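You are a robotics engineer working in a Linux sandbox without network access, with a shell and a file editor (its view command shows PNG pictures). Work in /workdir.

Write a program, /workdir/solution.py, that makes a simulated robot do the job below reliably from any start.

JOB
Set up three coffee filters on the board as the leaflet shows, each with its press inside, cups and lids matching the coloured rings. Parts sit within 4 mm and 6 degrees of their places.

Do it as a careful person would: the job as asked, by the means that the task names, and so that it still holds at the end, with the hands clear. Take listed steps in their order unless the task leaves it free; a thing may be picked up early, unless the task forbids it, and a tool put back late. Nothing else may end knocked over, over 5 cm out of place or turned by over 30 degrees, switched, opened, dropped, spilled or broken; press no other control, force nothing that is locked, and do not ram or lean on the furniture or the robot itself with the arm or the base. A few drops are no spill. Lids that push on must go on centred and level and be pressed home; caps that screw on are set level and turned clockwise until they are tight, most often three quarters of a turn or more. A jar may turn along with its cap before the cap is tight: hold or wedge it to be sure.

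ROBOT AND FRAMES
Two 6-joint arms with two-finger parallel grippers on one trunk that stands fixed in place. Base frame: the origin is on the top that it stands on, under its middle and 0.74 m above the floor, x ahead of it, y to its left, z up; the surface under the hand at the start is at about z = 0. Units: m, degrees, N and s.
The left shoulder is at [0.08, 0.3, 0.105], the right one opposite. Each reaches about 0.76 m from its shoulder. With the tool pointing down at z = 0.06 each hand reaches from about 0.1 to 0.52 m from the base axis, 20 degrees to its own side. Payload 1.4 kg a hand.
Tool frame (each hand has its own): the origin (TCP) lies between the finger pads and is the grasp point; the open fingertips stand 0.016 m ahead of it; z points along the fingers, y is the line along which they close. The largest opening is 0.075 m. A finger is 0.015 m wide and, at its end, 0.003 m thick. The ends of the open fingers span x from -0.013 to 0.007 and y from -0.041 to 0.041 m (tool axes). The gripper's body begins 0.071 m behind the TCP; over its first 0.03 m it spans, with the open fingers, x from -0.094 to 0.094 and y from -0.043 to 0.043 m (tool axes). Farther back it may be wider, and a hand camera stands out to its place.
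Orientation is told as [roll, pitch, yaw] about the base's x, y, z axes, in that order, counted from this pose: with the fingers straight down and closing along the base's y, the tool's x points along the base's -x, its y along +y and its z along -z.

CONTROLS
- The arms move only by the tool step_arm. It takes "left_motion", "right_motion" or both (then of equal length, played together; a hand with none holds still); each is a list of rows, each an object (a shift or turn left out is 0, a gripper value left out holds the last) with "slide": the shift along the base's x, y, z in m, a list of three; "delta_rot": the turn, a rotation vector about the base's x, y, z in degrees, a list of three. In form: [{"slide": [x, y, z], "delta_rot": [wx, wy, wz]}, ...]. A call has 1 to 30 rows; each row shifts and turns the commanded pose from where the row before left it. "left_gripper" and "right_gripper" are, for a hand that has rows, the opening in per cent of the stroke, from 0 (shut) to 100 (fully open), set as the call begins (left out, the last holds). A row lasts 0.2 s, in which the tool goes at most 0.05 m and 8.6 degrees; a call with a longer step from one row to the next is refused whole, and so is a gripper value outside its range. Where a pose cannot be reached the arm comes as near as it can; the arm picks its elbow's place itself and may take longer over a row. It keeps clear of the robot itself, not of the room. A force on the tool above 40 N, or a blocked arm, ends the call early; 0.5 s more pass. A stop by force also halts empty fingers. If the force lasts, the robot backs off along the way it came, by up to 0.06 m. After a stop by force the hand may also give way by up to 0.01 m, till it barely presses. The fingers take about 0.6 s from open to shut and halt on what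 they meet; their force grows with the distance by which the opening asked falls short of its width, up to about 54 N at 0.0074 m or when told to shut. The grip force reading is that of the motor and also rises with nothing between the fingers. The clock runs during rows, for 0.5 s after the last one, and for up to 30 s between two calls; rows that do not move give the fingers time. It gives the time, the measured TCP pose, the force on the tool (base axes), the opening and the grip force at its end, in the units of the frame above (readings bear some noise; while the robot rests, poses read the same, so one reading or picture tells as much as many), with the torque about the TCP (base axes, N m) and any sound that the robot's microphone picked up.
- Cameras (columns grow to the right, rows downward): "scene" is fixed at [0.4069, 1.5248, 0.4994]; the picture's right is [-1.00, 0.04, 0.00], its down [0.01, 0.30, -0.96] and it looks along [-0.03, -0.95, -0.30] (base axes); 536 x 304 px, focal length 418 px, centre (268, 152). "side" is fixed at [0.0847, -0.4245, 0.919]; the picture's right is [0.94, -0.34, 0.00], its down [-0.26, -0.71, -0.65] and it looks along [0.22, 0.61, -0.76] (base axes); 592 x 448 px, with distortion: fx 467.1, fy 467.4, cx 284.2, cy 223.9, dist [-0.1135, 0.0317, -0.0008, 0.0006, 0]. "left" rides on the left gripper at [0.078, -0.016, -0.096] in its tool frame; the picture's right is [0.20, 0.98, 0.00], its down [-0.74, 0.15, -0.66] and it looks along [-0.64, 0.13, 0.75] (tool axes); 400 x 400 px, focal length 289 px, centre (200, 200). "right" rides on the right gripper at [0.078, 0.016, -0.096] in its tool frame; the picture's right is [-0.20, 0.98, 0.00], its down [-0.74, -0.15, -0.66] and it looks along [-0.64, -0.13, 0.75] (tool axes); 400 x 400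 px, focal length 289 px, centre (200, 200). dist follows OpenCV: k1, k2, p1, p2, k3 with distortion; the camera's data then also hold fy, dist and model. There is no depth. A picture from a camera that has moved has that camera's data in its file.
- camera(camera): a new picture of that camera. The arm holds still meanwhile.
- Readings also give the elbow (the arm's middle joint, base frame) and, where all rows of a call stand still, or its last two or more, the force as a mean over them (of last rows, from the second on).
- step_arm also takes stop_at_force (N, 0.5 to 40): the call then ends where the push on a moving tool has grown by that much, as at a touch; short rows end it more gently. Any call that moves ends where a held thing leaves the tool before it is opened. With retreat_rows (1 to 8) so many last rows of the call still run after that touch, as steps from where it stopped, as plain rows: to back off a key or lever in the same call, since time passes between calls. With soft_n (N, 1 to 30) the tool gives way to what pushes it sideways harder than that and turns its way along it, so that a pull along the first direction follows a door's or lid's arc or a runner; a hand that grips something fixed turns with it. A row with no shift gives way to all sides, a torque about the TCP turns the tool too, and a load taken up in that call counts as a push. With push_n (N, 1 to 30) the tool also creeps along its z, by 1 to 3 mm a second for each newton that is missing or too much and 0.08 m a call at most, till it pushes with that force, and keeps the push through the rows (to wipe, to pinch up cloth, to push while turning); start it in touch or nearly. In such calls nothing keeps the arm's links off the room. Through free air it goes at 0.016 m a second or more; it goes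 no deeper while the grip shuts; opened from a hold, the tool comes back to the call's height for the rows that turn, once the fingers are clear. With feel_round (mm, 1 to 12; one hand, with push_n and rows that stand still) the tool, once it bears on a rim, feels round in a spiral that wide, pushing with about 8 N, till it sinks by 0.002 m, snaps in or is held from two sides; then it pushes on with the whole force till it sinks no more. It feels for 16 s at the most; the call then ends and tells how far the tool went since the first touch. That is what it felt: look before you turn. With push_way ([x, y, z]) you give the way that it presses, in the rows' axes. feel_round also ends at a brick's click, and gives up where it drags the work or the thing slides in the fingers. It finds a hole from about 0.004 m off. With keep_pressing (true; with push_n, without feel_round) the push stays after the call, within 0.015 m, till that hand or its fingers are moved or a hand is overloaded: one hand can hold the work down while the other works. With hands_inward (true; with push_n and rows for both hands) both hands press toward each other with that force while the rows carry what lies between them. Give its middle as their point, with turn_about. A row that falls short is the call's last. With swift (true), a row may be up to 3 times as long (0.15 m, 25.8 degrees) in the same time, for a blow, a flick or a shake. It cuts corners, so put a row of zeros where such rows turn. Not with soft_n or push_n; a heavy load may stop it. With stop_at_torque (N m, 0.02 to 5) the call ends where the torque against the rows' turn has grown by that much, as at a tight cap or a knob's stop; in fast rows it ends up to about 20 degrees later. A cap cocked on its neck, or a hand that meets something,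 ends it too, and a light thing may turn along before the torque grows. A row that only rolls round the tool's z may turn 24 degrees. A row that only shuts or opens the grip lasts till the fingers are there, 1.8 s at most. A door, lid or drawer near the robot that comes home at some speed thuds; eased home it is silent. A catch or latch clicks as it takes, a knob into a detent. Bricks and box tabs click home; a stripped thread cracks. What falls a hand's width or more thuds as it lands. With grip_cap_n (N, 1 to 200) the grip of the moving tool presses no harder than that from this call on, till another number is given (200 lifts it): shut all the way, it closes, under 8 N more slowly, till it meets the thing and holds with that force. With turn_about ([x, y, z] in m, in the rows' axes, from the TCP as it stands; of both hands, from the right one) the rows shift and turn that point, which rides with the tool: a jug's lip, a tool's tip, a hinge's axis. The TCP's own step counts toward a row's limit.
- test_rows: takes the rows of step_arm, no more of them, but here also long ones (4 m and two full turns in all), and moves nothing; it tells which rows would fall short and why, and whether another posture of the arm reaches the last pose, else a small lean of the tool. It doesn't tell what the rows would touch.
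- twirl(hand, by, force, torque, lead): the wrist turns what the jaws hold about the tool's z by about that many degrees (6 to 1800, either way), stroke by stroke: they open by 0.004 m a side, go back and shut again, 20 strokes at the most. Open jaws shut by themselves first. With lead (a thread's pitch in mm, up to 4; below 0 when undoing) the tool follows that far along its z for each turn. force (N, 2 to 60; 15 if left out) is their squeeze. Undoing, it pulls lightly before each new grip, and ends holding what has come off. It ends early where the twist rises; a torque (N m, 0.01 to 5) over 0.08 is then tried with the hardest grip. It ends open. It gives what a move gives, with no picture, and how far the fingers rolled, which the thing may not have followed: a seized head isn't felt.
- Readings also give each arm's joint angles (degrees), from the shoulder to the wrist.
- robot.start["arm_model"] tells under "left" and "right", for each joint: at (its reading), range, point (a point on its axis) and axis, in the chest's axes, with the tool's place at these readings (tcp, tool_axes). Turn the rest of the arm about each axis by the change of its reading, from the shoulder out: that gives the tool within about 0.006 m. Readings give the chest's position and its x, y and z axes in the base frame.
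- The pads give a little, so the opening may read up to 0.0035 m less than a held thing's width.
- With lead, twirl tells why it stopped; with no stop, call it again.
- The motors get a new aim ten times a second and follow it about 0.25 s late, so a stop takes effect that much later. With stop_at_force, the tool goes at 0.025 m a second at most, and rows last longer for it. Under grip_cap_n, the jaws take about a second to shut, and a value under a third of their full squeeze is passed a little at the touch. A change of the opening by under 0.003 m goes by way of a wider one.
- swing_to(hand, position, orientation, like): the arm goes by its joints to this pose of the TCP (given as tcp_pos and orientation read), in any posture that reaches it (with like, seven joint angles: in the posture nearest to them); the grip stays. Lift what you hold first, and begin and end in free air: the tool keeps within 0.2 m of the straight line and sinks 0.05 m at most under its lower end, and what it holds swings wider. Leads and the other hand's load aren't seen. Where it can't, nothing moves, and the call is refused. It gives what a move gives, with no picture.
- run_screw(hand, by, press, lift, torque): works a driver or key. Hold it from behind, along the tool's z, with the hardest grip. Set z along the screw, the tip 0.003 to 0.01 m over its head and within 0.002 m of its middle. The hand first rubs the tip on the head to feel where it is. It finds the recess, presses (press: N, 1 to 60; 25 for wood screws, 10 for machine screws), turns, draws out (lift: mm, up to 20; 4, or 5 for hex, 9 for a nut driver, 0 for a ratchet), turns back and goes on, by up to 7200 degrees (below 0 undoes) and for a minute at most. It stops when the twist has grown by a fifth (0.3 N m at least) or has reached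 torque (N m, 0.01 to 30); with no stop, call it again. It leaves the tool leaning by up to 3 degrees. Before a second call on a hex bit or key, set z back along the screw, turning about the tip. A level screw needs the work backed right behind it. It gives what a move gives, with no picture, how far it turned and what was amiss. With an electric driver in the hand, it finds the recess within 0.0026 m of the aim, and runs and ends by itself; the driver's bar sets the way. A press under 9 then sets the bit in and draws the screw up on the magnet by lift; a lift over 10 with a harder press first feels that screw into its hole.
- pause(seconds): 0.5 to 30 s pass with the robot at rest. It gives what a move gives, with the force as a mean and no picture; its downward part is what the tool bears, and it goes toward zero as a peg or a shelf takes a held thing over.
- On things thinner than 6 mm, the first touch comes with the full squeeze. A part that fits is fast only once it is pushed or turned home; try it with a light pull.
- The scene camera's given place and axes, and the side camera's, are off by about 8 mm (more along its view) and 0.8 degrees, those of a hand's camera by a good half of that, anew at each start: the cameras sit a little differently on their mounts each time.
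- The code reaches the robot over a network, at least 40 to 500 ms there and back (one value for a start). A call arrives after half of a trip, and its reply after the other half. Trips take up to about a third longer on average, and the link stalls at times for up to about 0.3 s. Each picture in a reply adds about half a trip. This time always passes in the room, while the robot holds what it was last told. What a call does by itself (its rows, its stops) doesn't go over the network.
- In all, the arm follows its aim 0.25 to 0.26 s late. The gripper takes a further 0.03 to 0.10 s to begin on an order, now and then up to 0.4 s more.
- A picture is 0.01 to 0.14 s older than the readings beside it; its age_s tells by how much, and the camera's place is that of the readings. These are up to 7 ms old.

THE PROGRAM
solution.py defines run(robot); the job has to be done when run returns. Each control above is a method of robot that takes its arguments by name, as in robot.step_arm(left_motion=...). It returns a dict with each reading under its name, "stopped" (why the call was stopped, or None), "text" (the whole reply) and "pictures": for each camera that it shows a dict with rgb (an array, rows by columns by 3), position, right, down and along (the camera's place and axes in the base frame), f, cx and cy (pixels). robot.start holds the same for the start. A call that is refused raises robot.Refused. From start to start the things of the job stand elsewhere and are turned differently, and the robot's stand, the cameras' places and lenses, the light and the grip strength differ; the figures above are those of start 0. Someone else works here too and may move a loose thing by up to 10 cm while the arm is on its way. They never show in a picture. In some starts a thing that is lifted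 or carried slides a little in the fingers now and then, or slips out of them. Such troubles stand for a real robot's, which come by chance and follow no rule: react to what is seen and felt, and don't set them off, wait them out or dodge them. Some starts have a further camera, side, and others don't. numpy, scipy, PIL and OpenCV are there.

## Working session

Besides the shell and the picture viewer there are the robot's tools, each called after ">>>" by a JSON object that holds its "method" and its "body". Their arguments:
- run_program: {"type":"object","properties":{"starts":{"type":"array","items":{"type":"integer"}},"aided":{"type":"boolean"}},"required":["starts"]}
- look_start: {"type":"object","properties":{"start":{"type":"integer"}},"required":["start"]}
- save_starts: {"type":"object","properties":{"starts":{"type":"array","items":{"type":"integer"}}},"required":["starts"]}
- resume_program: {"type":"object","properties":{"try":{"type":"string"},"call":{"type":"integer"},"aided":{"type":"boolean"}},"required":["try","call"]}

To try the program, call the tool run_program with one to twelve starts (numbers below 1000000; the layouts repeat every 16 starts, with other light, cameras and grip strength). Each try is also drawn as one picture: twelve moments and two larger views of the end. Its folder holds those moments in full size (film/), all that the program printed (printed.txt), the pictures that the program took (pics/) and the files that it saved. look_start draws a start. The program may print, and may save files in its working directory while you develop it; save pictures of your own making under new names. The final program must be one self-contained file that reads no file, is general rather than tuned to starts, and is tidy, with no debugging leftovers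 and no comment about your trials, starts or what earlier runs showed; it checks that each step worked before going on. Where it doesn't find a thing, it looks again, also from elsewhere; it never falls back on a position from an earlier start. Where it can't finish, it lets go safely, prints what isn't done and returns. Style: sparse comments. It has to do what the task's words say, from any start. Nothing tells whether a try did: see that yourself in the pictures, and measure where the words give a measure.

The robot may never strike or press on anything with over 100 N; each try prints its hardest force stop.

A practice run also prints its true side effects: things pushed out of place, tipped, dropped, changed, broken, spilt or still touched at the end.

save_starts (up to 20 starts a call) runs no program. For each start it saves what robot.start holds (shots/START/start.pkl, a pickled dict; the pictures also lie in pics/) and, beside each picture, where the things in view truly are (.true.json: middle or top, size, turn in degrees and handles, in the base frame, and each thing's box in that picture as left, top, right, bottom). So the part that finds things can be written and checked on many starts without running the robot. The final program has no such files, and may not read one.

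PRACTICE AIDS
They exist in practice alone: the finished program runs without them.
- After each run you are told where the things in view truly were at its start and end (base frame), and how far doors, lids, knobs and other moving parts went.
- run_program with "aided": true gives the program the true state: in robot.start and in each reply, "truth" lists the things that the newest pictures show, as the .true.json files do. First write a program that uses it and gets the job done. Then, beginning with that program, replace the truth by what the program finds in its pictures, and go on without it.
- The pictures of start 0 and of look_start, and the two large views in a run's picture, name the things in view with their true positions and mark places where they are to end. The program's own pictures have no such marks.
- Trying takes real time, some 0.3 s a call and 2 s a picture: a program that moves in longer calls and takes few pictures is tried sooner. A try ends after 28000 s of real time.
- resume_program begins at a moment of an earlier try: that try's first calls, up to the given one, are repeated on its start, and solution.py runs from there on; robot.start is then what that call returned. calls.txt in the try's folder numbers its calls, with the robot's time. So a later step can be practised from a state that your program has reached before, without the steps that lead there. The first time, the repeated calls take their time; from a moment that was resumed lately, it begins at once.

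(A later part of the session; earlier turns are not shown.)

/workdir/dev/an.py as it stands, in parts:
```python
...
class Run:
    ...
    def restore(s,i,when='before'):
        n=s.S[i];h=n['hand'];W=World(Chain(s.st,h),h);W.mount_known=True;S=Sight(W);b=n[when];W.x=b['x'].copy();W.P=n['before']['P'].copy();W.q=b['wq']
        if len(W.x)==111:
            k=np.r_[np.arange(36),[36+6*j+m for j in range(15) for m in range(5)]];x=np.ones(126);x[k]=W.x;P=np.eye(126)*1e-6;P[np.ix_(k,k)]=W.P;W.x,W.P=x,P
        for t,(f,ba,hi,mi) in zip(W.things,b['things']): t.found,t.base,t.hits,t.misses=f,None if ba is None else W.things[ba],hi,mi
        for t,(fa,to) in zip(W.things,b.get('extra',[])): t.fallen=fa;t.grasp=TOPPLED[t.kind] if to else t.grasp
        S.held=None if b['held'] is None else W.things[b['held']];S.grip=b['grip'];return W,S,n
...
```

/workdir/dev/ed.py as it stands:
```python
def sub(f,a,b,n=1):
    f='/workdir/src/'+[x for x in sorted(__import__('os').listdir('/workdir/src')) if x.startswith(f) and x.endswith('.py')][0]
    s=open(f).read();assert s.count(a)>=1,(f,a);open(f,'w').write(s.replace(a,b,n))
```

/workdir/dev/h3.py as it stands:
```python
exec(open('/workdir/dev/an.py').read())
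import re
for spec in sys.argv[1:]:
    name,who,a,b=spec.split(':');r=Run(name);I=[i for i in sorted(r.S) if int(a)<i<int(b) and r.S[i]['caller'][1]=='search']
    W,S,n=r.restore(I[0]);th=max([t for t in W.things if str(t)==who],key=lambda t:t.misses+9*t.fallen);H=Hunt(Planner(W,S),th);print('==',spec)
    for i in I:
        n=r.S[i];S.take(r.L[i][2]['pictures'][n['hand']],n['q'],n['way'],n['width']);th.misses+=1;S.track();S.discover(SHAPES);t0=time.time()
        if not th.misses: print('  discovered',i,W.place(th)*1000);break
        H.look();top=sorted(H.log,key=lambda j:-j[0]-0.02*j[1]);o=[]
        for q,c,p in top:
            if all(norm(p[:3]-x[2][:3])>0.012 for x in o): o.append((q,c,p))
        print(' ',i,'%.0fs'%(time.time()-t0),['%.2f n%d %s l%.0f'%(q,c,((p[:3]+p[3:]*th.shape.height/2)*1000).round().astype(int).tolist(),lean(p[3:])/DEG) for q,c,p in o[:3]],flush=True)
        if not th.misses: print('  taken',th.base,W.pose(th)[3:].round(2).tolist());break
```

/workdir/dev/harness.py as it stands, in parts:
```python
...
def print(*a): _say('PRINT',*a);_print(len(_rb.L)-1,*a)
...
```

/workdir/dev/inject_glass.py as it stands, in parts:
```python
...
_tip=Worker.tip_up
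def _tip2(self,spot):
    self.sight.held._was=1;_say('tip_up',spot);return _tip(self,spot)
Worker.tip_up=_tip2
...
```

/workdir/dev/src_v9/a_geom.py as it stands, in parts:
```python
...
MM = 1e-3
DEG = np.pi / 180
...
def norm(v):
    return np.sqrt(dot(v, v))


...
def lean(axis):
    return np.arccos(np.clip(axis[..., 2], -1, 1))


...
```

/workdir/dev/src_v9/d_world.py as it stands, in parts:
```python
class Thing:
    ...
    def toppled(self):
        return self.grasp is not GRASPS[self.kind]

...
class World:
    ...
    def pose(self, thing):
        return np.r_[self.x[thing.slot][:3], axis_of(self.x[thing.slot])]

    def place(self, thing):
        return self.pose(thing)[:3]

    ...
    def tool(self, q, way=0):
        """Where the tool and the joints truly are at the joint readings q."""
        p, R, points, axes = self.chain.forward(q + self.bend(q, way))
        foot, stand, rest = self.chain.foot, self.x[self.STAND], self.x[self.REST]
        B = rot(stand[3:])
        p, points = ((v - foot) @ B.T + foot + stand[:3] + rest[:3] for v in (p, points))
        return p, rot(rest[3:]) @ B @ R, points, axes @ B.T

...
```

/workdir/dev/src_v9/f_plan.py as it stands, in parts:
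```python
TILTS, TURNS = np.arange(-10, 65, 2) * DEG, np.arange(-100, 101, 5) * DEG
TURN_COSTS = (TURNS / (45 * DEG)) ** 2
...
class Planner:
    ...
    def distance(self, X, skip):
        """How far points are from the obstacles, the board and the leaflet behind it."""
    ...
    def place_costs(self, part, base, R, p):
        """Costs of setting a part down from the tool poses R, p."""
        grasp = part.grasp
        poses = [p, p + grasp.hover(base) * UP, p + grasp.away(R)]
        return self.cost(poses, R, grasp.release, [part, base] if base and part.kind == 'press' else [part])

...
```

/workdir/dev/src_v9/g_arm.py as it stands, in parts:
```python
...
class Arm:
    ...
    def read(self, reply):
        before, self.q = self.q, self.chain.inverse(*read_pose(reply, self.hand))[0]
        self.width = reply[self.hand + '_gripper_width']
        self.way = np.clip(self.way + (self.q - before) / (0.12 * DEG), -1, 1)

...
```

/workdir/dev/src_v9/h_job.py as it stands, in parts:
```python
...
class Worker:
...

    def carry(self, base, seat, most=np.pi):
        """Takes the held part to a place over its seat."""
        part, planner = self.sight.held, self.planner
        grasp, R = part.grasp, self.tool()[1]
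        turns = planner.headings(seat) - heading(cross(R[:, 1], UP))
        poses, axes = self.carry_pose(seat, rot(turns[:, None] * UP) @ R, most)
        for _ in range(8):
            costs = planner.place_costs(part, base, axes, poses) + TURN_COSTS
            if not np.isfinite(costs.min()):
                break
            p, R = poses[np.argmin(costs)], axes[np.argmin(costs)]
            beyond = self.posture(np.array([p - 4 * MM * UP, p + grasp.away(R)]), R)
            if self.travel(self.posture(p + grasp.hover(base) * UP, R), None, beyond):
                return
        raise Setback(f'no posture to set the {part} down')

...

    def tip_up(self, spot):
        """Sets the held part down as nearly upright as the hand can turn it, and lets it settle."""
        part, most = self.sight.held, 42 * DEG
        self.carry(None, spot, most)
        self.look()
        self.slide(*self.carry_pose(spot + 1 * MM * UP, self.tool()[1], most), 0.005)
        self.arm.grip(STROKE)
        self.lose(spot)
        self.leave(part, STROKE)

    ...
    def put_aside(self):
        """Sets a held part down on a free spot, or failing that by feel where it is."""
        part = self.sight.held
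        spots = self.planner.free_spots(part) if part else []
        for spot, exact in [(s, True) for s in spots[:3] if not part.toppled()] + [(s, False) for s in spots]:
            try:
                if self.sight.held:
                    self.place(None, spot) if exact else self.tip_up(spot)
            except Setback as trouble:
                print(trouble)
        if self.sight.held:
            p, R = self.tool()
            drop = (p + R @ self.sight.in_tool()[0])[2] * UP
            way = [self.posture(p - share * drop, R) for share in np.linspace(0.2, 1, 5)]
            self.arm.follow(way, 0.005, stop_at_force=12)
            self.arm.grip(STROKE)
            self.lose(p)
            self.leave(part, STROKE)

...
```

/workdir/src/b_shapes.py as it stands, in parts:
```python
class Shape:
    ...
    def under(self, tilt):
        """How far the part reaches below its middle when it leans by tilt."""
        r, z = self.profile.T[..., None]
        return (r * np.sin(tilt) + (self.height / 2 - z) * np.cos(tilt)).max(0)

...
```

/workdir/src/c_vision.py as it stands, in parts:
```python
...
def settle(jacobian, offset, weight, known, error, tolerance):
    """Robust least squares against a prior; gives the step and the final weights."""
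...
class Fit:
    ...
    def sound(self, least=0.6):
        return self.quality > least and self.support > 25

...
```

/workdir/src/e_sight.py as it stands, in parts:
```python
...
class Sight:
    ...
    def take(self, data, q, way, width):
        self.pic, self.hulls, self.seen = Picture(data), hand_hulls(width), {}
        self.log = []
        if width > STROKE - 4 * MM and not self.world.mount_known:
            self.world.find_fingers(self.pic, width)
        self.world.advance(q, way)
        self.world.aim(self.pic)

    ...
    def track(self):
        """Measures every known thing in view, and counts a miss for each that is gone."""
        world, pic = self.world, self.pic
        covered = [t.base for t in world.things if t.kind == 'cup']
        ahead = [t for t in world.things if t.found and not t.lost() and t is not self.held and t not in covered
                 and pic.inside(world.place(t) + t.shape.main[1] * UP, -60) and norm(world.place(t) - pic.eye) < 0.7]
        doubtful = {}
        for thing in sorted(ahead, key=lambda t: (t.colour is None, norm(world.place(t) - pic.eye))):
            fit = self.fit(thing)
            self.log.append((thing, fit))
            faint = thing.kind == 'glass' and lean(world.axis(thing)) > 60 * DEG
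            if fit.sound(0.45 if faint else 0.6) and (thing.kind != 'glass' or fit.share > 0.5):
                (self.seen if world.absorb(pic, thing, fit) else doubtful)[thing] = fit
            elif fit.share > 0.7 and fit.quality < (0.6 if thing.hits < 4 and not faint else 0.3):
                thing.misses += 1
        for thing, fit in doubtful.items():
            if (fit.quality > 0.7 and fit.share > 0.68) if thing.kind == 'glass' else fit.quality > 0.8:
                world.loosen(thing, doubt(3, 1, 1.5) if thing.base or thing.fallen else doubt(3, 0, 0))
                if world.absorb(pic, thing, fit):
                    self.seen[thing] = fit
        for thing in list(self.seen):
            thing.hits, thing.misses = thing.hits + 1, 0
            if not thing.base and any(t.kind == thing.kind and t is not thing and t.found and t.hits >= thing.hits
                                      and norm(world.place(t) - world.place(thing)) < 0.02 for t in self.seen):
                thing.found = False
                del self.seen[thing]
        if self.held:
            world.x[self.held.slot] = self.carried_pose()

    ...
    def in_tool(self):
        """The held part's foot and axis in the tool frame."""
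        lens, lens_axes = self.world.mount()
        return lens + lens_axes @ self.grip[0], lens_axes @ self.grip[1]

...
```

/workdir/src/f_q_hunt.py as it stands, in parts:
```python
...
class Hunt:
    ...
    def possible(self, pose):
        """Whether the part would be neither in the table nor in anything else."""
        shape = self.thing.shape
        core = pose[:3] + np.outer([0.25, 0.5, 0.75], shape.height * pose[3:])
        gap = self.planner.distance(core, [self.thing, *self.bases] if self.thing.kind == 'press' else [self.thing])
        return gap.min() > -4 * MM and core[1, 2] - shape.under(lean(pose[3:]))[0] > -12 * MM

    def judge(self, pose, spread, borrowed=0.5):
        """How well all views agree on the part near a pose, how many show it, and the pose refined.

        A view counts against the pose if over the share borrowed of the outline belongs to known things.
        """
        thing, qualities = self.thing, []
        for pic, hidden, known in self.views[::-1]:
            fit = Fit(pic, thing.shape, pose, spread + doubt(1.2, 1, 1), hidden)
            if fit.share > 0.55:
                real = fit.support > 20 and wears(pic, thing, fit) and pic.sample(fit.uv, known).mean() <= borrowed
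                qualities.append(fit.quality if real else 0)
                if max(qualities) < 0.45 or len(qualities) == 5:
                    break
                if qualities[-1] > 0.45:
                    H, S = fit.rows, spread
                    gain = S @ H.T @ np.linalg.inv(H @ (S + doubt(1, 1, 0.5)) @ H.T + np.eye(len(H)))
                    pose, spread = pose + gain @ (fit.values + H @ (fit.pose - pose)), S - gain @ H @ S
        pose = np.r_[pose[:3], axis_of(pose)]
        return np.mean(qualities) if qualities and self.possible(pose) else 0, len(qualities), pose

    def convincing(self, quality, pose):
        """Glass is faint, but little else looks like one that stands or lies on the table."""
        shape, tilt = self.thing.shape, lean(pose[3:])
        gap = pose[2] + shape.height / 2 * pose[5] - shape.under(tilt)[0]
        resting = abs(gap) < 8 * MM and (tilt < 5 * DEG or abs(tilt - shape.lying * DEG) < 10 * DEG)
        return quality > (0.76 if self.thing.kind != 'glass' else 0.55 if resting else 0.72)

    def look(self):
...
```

View /workdir/view/a.png

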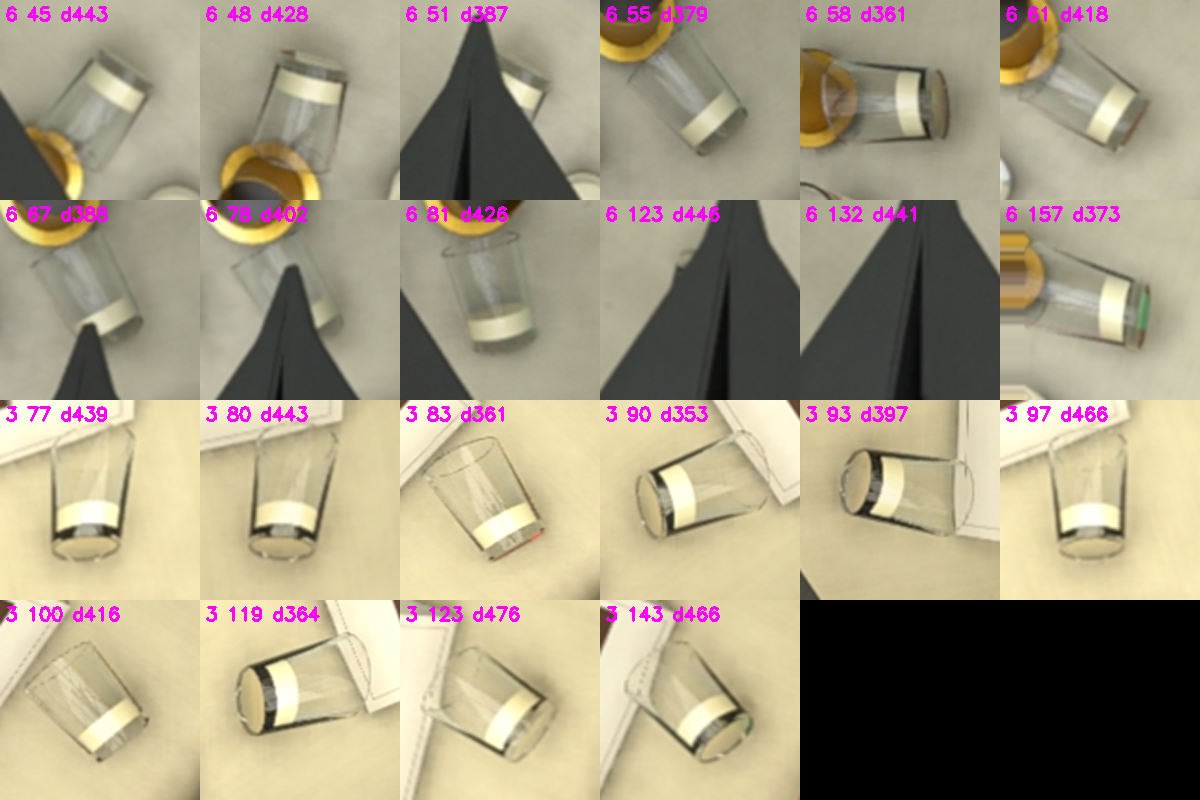

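```bash
cd /workdir; cat > dev/k7.py <<'E'
exec(open('/workdir/dev/an.py').read())
for name in sys.argv[1:]:
    r=Run(name)
    for i,n in r.S.items():
        if n['caller'][1]=='tip_up':
            W,S,_=r.restore(i,'after');foot,ax=S.in_tool();p,R=W.tool(n['q'])[:2]
            tr=[t for t in r.L[i][2]['truth'] if 'glass' in t['name']];t=min(tr,key=lambda t:norm(np.array(t['centre'])-p))
            print(name,i,'grip angle %.0f'%np.degrees(np.arctan2(-ax[0],-ax[2])),'tool lean %.0f'%(lean(-R[:,2])/DEG),'believed lean %.0f'%(lean(R@ax)/DEG),'true',{k:v for k,v in t.items() if 'til' in k or 'lean' in k},'seen',[(round(q,2),u) for t_,q,sh,su,u,_ in n['fits'][:1]],(n['q']/DEG).round())
E
python dev/k7.py 026_start12 026_start2 026_start11
```

```text
026_start12 56 grip angle 111 tool lean 41 believed lean 70 true {'tilt': 73} seen [(np.float64(0.62), True)] [-26.   0. 127.  10.  90.   1.]
026_start12 83 grip angle 88 tool lean 41 believed lean 47 true {'tilt': 46} seen [(np.float64(0.59), False)] [-26.  -0. 126.  12.  89.   2.]
026_start12 108 grip angle 87 tool lean 41 believed lean 47 true {'tilt': 46} seen [(np.float64(0.62), True)] [-26.   2. 124.  11.  91.   1.]
026_start12 138 grip angle 99 tool lean 41 believed lean 58 true {'tilt': 56} seen [(np.float64(0.55), False)] [-25.   0. 125.  12.  90.   2.]
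026_start12 171 grip angle 75 tool lean 40 believed lean 35 true {'tilt': 34} seen [(np.float64(0.66), True)] [-26.  -0. 125.  13.  89.   2.]
026_start2 81 grip angle -56 tool lean 41 believed lean 15 true {'tilt': 17} seen [(np.float64(0.91), True)] [36. 31. 93. 63. 47. 76.]
026_start11 99 grip angle 78 tool lean 40 believed lean 38 true {'tilt': 34} seen [(np.float64(0.65), True)] [-10.  15. 108.  15.  90.   1.]
```

```bash
cd /workdir; cat > /tmp/e.py <<'E'
exec(open('/workdir/dev/ed.py').read())
sub('h','''    def carry(self, base, seat, most=np.pi):''','''    def carry(self, base, seat, most=np.pi, turn_costs=TURN_COSTS):''')
sub('h','''planner.place_costs(part, base, axes, poses) + TURN_COSTS''','''planner.place_costs(part, base, axes, poses) + turn_costs''')
sub('h','''    def tip_up(self, spot):
        """Sets the held part down as nearly upright as the hand can turn it, and lets it settle."""
        part, most = self.sight.held, 42 * DEG
        self.carry(None, spot, most)
''','''    def tip_up(self, spot, most):
        """Sets the held part down as nearly upright as a hand that leans by most can, and lets it settle.

        Should it fall back, it then lies across the arm's way, where it is easier to take.
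        """
        part = self.sight.held
        self.carry(None, spot, most, ((abs(TURNS) - 80 * DEG) / (20 * DEG)) ** 2)
''')
sub('h','''        for spot, exact in [(s, True) for s in spots[:3] if not part.toppled()] + [(s, False) for s in spots]:
            try:
                if self.sight.held:
                    self.place(None, spot) if exact else self.tip_up(spot)
''','''        ways = [(spot, None) for spot in spots[:3] if not part.toppled()]
        for spot, most in ways + [(spot, most * DEG) for most in (50, 42) for spot in spots]:
            try:
                if self.sight.held:
                    self.tip_up(spot, most) if most else self.place(None, spot)
''')
sub('f_q','''        gap = self.planner.distance(core, [self.thing, *self.bases] if self.thing.kind == 'press' else [self.thing])
        return gap.min() > -4 * MM and''','''        gap = self.planner.distance(core, [self.thing, *self.bases] if self.thing.kind == 'press' else [self.thing])
        flat = [self.world.place(t) for t in self.world.things if t.kind in ('press', 'lid') and t.found]
        if self.thing.kind == 'glass' and any(norm((core[1] - place)[:2]) < 0.025 for place in flat):
            return False
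        return gap.min() > -4 * MM and''')
sub('f_q','''        thing, qualities = self.thing, []
''','''        thing, qualities = self.thing, []
        least = 0.35 if thing.kind == 'glass' else 0.45
''')
sub('f_q','if max(qualities) < 0.45 or','if max(qualities) < least or')
sub('f_q','if qualities[-1] > 0.45:','if qualities[-1] > least:')
sub('f_q','''        shape, tilt = self.thing.shape, lean(pose[3:])
        gap = pose[2] + shape.height / 2 * pose[5] - shape.under(tilt)[0]
        resting = abs(gap) < 8 * MM and (tilt < 5 * DEG or abs(tilt - shape.lying * DEG) < 10 * DEG)
        return quality > (0.76 if self.thing.kind != 'glass' else 0.55 if resting else 0.72)
''','''        if self.thing.kind != 'glass':
            return quality > 0.76
        shape, tilt = self.thing.shape, lean(pose[3:])
        on_table = abs(pose[2] + shape.height / 2 * pose[5] - shape.under(tilt)[0]) < 8 * MM
        if on_table and abs(tilt - shape.lying * DEG) < 10 * DEG:
            return quality > 0.42
        return quality > (0.6 if on_table and tilt < 5 * DEG else 0.72)
''')
sub('e','fit.sound(0.45 if faint else 0.6)','fit.sound(0.4 if faint else 0.6)')
E
python /tmp/e.py; sed -i 's/def _tip2(self,spot):/def _tip2(self,spot,most):/; s/return _tip(self,spot)/return _tip(self,spot,most)/' dev/inject_glass.py; export OMP_NUM_THREADS=1 OPENBLAS_NUM_THREADS=1
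(timeout 560 python dev/h3.py '026_start6:glass:42:86' '025_start2:glass:86:130' '025_start6:glass:68:120' '025_start9:glass:75:110' > /tmp/o1.txt 2>&1 &
timeout 560 python dev/h3.py '026_start3:glass:68:150' '026_start12:glass:108:126' '026_start12:glass:140:160' > /tmp/o2.txt 2>&1 ; wait); cut -c1-120 /tmp/o1.txt /tmp/o2.txt
```

```text
== 026_start6:glass:42:86
  45 5s ['0.38 n1 [407, -41, 62] l72', '0.27 n1 [215, 30, 40] l60', '0.22 n1 [359, 17, 43] l48']
  48 6s ['0.38 n2 [175, 19, 66] l23', '0.00 n1 [347, -106, 56] l0', '0.00 n1 [421, -181, 56] l0']
  51 8s ['0.27 n1 [304, -180, 44] l36', '0.00 n3 [470, 25, 9] l68', '0.00 n2 [457, 19, 31] l70']
  55 8s ['0.49 n3 [193, 6, 34] l85', '0.35 n1 [455, 8, 40] l60', '0.26 n1 [208, -13, 43] l24']
  taken None [-0.8, 0.59, 0.08]
== 025_start2:glass:86:130
  89 5s ['0.68 n1 [358, 201, 135] l29', '0.00 n1 [304, 137, 56] l0', '0.00 n1 [378, 214, 67] l0']
  93 6s ['0.63 n2 [242, 268, 25] l86', '0.40 n2 [245, 262, 34] l4', '0.38 n2 [264, 229, 25] l93']
  96 12s ['0.64 n2 [242, 269, 25] l86', '0.00 n3 [371, 209, 54] l30', '0.00 n3 [399, 209, 61] l32']
  123 9s ['0.63 n2 [242, 269, 25] l86', '0.29 n4 [357, 211, 130] l34', '0.00 n4 [377, 208, 86] l29']
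  126 7s ['0.64 n3 [241, 269, 25] l86', '0.47 n5 [364, 212, 119] l14', '0.00 n1 [304, 137, 56] l0']
  taken None [-0.51, 0.86, 0.07]
== 025_start6:glass:68:120
  71 5s ['0.00 n1 [314, -417, 30] l10', '0.00 n1 [317, -423, 32] l14', '0.00 n1 [320, -233, 39] l11']
  74 5s ['0.57 n2 [277, -316, 23] l91', '0.30 n1 [293, -315, 43] l24', '0.27 n1 [416, -337, 43] l48']
  77 7s ['0.59 n3 [275, -316, 27] l85', '0.40 n3 [263, -303, 46] l40', '0.32 n2 [271, -313, 70] l17']
  taken None [-1.0, -0.03, 0.09]
== 025_start9:glass:75:110
  78 4s ['0.69 n1 [340, -299, 25] l88', '0.48 n1 [366, -257, 51] l73', '0.42 n1 [333, -305, 40] l174']
  81 6s ['0.67 n2 [340, -299, 24] l87', '0.67 n1 [349, -123, 136] l32', '0.24 n1 [392, -227, 37] l0']
  84 8s ['0.66 n3 [340, -299, 24] l88', '0.49 n2 [360, -102, 130] l178', '0.38 n3 [340, -291, 40] l33']
  taken None [-0.65, -0.76, 0.03]
== 026_start3:glass:68:150
  71 5s ['0.25 n1 [242, 78, 28] l86', '0.00 n1 [390, 212, 56] l0', '0.00 n1 [317, 136, 56] l0']
  74 7s ['0.00 n2 [411, -1, 20] l177', '0.00 n1 [390, 212, 56] l0', '0.00 n1 [317, 136, 56] l0']
  77 6s ['0.27 n1 [375, 59, 44] l36', '0.27 n1 [239, 81, 35] l72', '0.00 n3 [411, 0, 24] l177']
  80 8s ['0.30 n1 [406, 8, 40] l60', '0.23 n1 [372, 59, 44] l36', '0.00 n4 [412, -1, 19] l176']
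  83 7s ['0.26 n5 [399, 3, 51] l30', '0.22 n4 [176, 105, 54] l65', '0.27 n1 [286, 54, 43] l48']
  86 7s ['0.35 n1 [175, 162, 40] l60', '0.26 n4 [181, 156, 53] l61', '0.00 n5 [160, 135, 23] l21']
  90 14s ['0.31 n1 [274, 228, 43] l48', '0.30 n1 [261, 56, 28] l86', '0.30 n1 [397, 19, 43] l24']
  93 13s ['0.00 n5 [412, -3, 20] l177', '0.00 n5 [161, 146, 38] l33', '0.00 n5 [294, 245, 33] l18']
  97 10s ['0.00 n5 [159, 145, 44] l14', '0.00 n1 [390, 211, 56] l0', '0.00 n1 [316, 136, 56] l0']
  100 10s ['0.33 n1 [378, 60, 28] l86', '0.30 n1 [390, 7, 40] l12', '0.24 n1 [429, 111, 28] l86']
  103 8s ['0.27 n1 [406, 8, 40] l60', '0.14 n5 [440, 273, 133] l36', '0.08 n5 [163, 161, 53] l53']
  106 3s ['0.00 n5 [330, 320, 26] l9', '0.00 n5 [290, 256, 21] l10', '0.00 n5 [332, 310, 36] l65']
  109 8s ['0.16 n5 [396, 13, 31] l15', '0.24 n1 [224, 77, 28] l86', '0.00 n1 [390, 212, 56] l0']
  113 9s ['0.34 n1 [373, 69, 71] l60', '0.12 n5 [381, 54, 55] l59', '0.00 n5 [338, 314, 12] l179']
  116 10s ['0.30 n5 [403, 8, 38] l86', '0.35 n1 [373, 64, 71] l60', '0.21 n5 [393, 32, 48] l33']
  119 9s ['0.29 n1 [377, 59, 59] l86', '0.00 n5 [413, -6, 14] l176', '0.00 n5 [290, 247, 21] l173']
  123 10s ['0.27 n1 [362, 45, 44] l36', '0.00 n1 [390, 212, 56] l0', '0.00 n1 [316, 137, 56] l0']
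  126 13s ['0.00 n5 [403, 11, 26] l11', '0.00 n5 [454, 279, 62] l14', '0.00 n1 [390, 212, 56] l0']
  129 8s ['0.33 n1 [377, 33, 28] l86', '0.33 n1 [78, 26, 28] l86', '0.30 n1 [74, 56, 43] l48']
  133 13s ['0.13 n5 [455, 290, 143] l35', '0.00 n4 [286, 405, 35] l23', '0.00 n1 [390, 212, 56] l0']
  136 12s ['0.27 n1 [262, 209, 28] l86', '0.00 n5 [335, 320, 22] l175', '0.00 n5 [297, 398, 21] l175']
  140 9s ['0.30 n1 [124, -48, 43] l48', '0.19 n1 [140, -95, 43] l48', '0.00 n1 [390, 212, 56] l0']
  143 15s ['0.24 n1 [370, 51, 44] l36', '0.23 n1 [114, 154, 43] l48', '0.22 n1 [75, 181, 44] l36']
  147 8s ['0.00 n1 [390, 212, 56] l0', '0.00 n1 [316, 137, 56] l0', '0.00 n1 [124, 360, 43] l24']
== 026_start12:glass:108:126
  115 3s ['0.70 n1 [434, 483, 18] l87', '0.50 n1 [437, 486, 37] l176', '0.41 n1 [436, 485, 31] l4']
  118 5s ['0.36 n2 [432, 478, 37] l72', '0.32 n1 [435, 485, 43] l48', '0.28 n1 [418, 482, 43] l24']
  121 6s ['0.37 n3 [432, 478, 37] l72', '0.34 n3 [432, 483, 42] l25', '0.31 n3 [443, 489, 38] l37']
  124 5s ['0.55 n4 [432, 482, 24] l87', '0.45 n4 [437, 484, 39] l176', '0.34 n1 [421, 493, 44] l36']
  taken None [0.87, 0.49, 0.05]
== 026_start12:glass:140:160
  145 4s ['0.42 n1 [404, 465, 35] l17', '0.41 n1 [405, 475, 82] l11', '0.28 n1 [425, 485, 43] l24']
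  148 6s ['0.64 n2 [419, 469, 29] l88', '0.34 n2 [428, 472, 54] l35', '0.35 n1 [427, 481, 44] l36']
  151 10s ['0.65 n3 [421, 470, 24] l87', '0.41 n3 [425, 473, 41] l177', '0.12 n3 [423, 472, 63] l24']
  taken None [0.89, 0.45, 0.05]
```

```bash
cd /workdir; ls; ls dev src; wc -l src/* solution.py; cat dev/final.sh; cat dev/build.sh; cat dev/inject_glass.py
```

```text
__pycache__
dev
mont.py
pics
runs
shots
solution.py
src
start0
view
dev:
a1.py
a10.py
a11.py
a12.py
a13.py
a14.py
a15.py
a16.py
a2.py
a3.py
a4.py
a5.py
a6.py
a7.py
a8.py
a9.py
an.py
base.py
build.sh
cal.py
drop.py
e1.py
e2.py
e3.py
ed.py
final.sh
fit0.py
g1.py
g2.py
g3.py
g4.py
g5.py
g6.py
guard.npy
h1.py
h2.sh
h3.py
h4.py
harness.py
i1.py
i2.py
i3.py
i4.py
inject.py
inject_glass.py
j1.py
k1.py
k2.py
k3.py
k4.py
k5.py
k6.py
k7.py
lib.py
lint.py
lying.pkl
mock.py
p4.pkl
p4b.pkl
p_self.py
p_self2.py
p_sync.py
p_trim.py
par.sh
plot.py
self.pkl
self2.pkl
sol_v1.py
src_v2
src_v3
src_v4
src_v5
src_v6
src_v7
src_v8
src_v9
sum.sh
t1.py
t10.py
t11.py
t12.py
t13.py
t14.py
t15.py
t16.py
t17.py
t2.py
t3.py
t4.py
t5.py
t6.py
t7.py
t8.py
t9.py
v.py
w1.py

src:
a_geom.py
b_shapes.py
c_vision.py
d_world.py
e_sight.py
f_plan.py
f_q_hunt.py
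g_arm.py
h_job.py
   140 src/a_geom.py
   188 src/b_shapes.py
   195 src/c_vision.py
   182 src/d_world.py
   265 src/e_sight.py
   293 src/f_plan.py
   137 src/f_q_hunt.py
   114 src/g_arm.py
   431 src/h_job.py
  1999 solution.py
  3944 total
#!/bin/bash
cd /workdir; cat src/*.py | grep -vE "self\.note\(|self\.log\b|self\.dbg\b" > solution.py; python -m py_compile solution.py && wc -l solution.py
#!/bin/bash
cd /workdir; cat src/*.py dev/harness.py $@ > solution.py; python -m py_compile solution.py && wc -l solution.py

_follow=Arm.follow;_W=[];_rng=np.random.default_rng(int(time.time()*1000)%100000);_done={};_n=[0]
_place=Worker.place
def _place2(self,base,spot):
    part=self.sight.held;_W[:]=[self]
    if base is not None and part not in _done: _done[part]=_n[0]<1
    try: return _place(self,base,spot)
    finally: _W[:]=[]
Worker.place=_place2
def _follow2(self,way,pace=0.03,width=None,**o):
    if _W and pace==0.022 and _done.get(_W[0].sight.held):
        w=_W[0];part=w.sight.held;_done[part]=False
        Q=self.paced(way,0.004);P,R=w.world.tool(Q)[:2];F=P+R@w.sight.in_tool()[0];mid,ax=w.sight.board()
        ok=np.nonzero((abs((F-mid)@ax)[:,:2]>BOARD[:2]+0.0).any(1)&(F[:,2]>0.07))[0]
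        if len(ok):
            k=_rng.choice(ok);_n[0]+=1
            _follow(self,list(Q[:k+1][::-5][::-1]),pace)
            self.grip(min(part.grasp.width+0.02,0.075),4);self.width=0
            _say('PRINT inject',part,(F[k]-mid)@ax);return True
    return _follow(self,way,pace,width,**o)
Arm.follow=_follow2
_su=Worker.set_up
def _su2(self,kind,ring):
    if kind!='glass': raise Setback('enough')
    _su(self,kind,ring)
    if _n[0] and all(not t.fallen for t in self.world.things) and any(hasattr(t,'_was') for t in self.world.things): raise Setback('enough, recovered')
Worker.set_up=_su2
_tip=Worker.tip_up
def _tip2(self,spot,most):
    self.sight.held._was=1;_say('tip_up',spot);return _tip(self,spot,most)
Worker.tip_up=_tip2
Worker.undone=lambda s:[]
```

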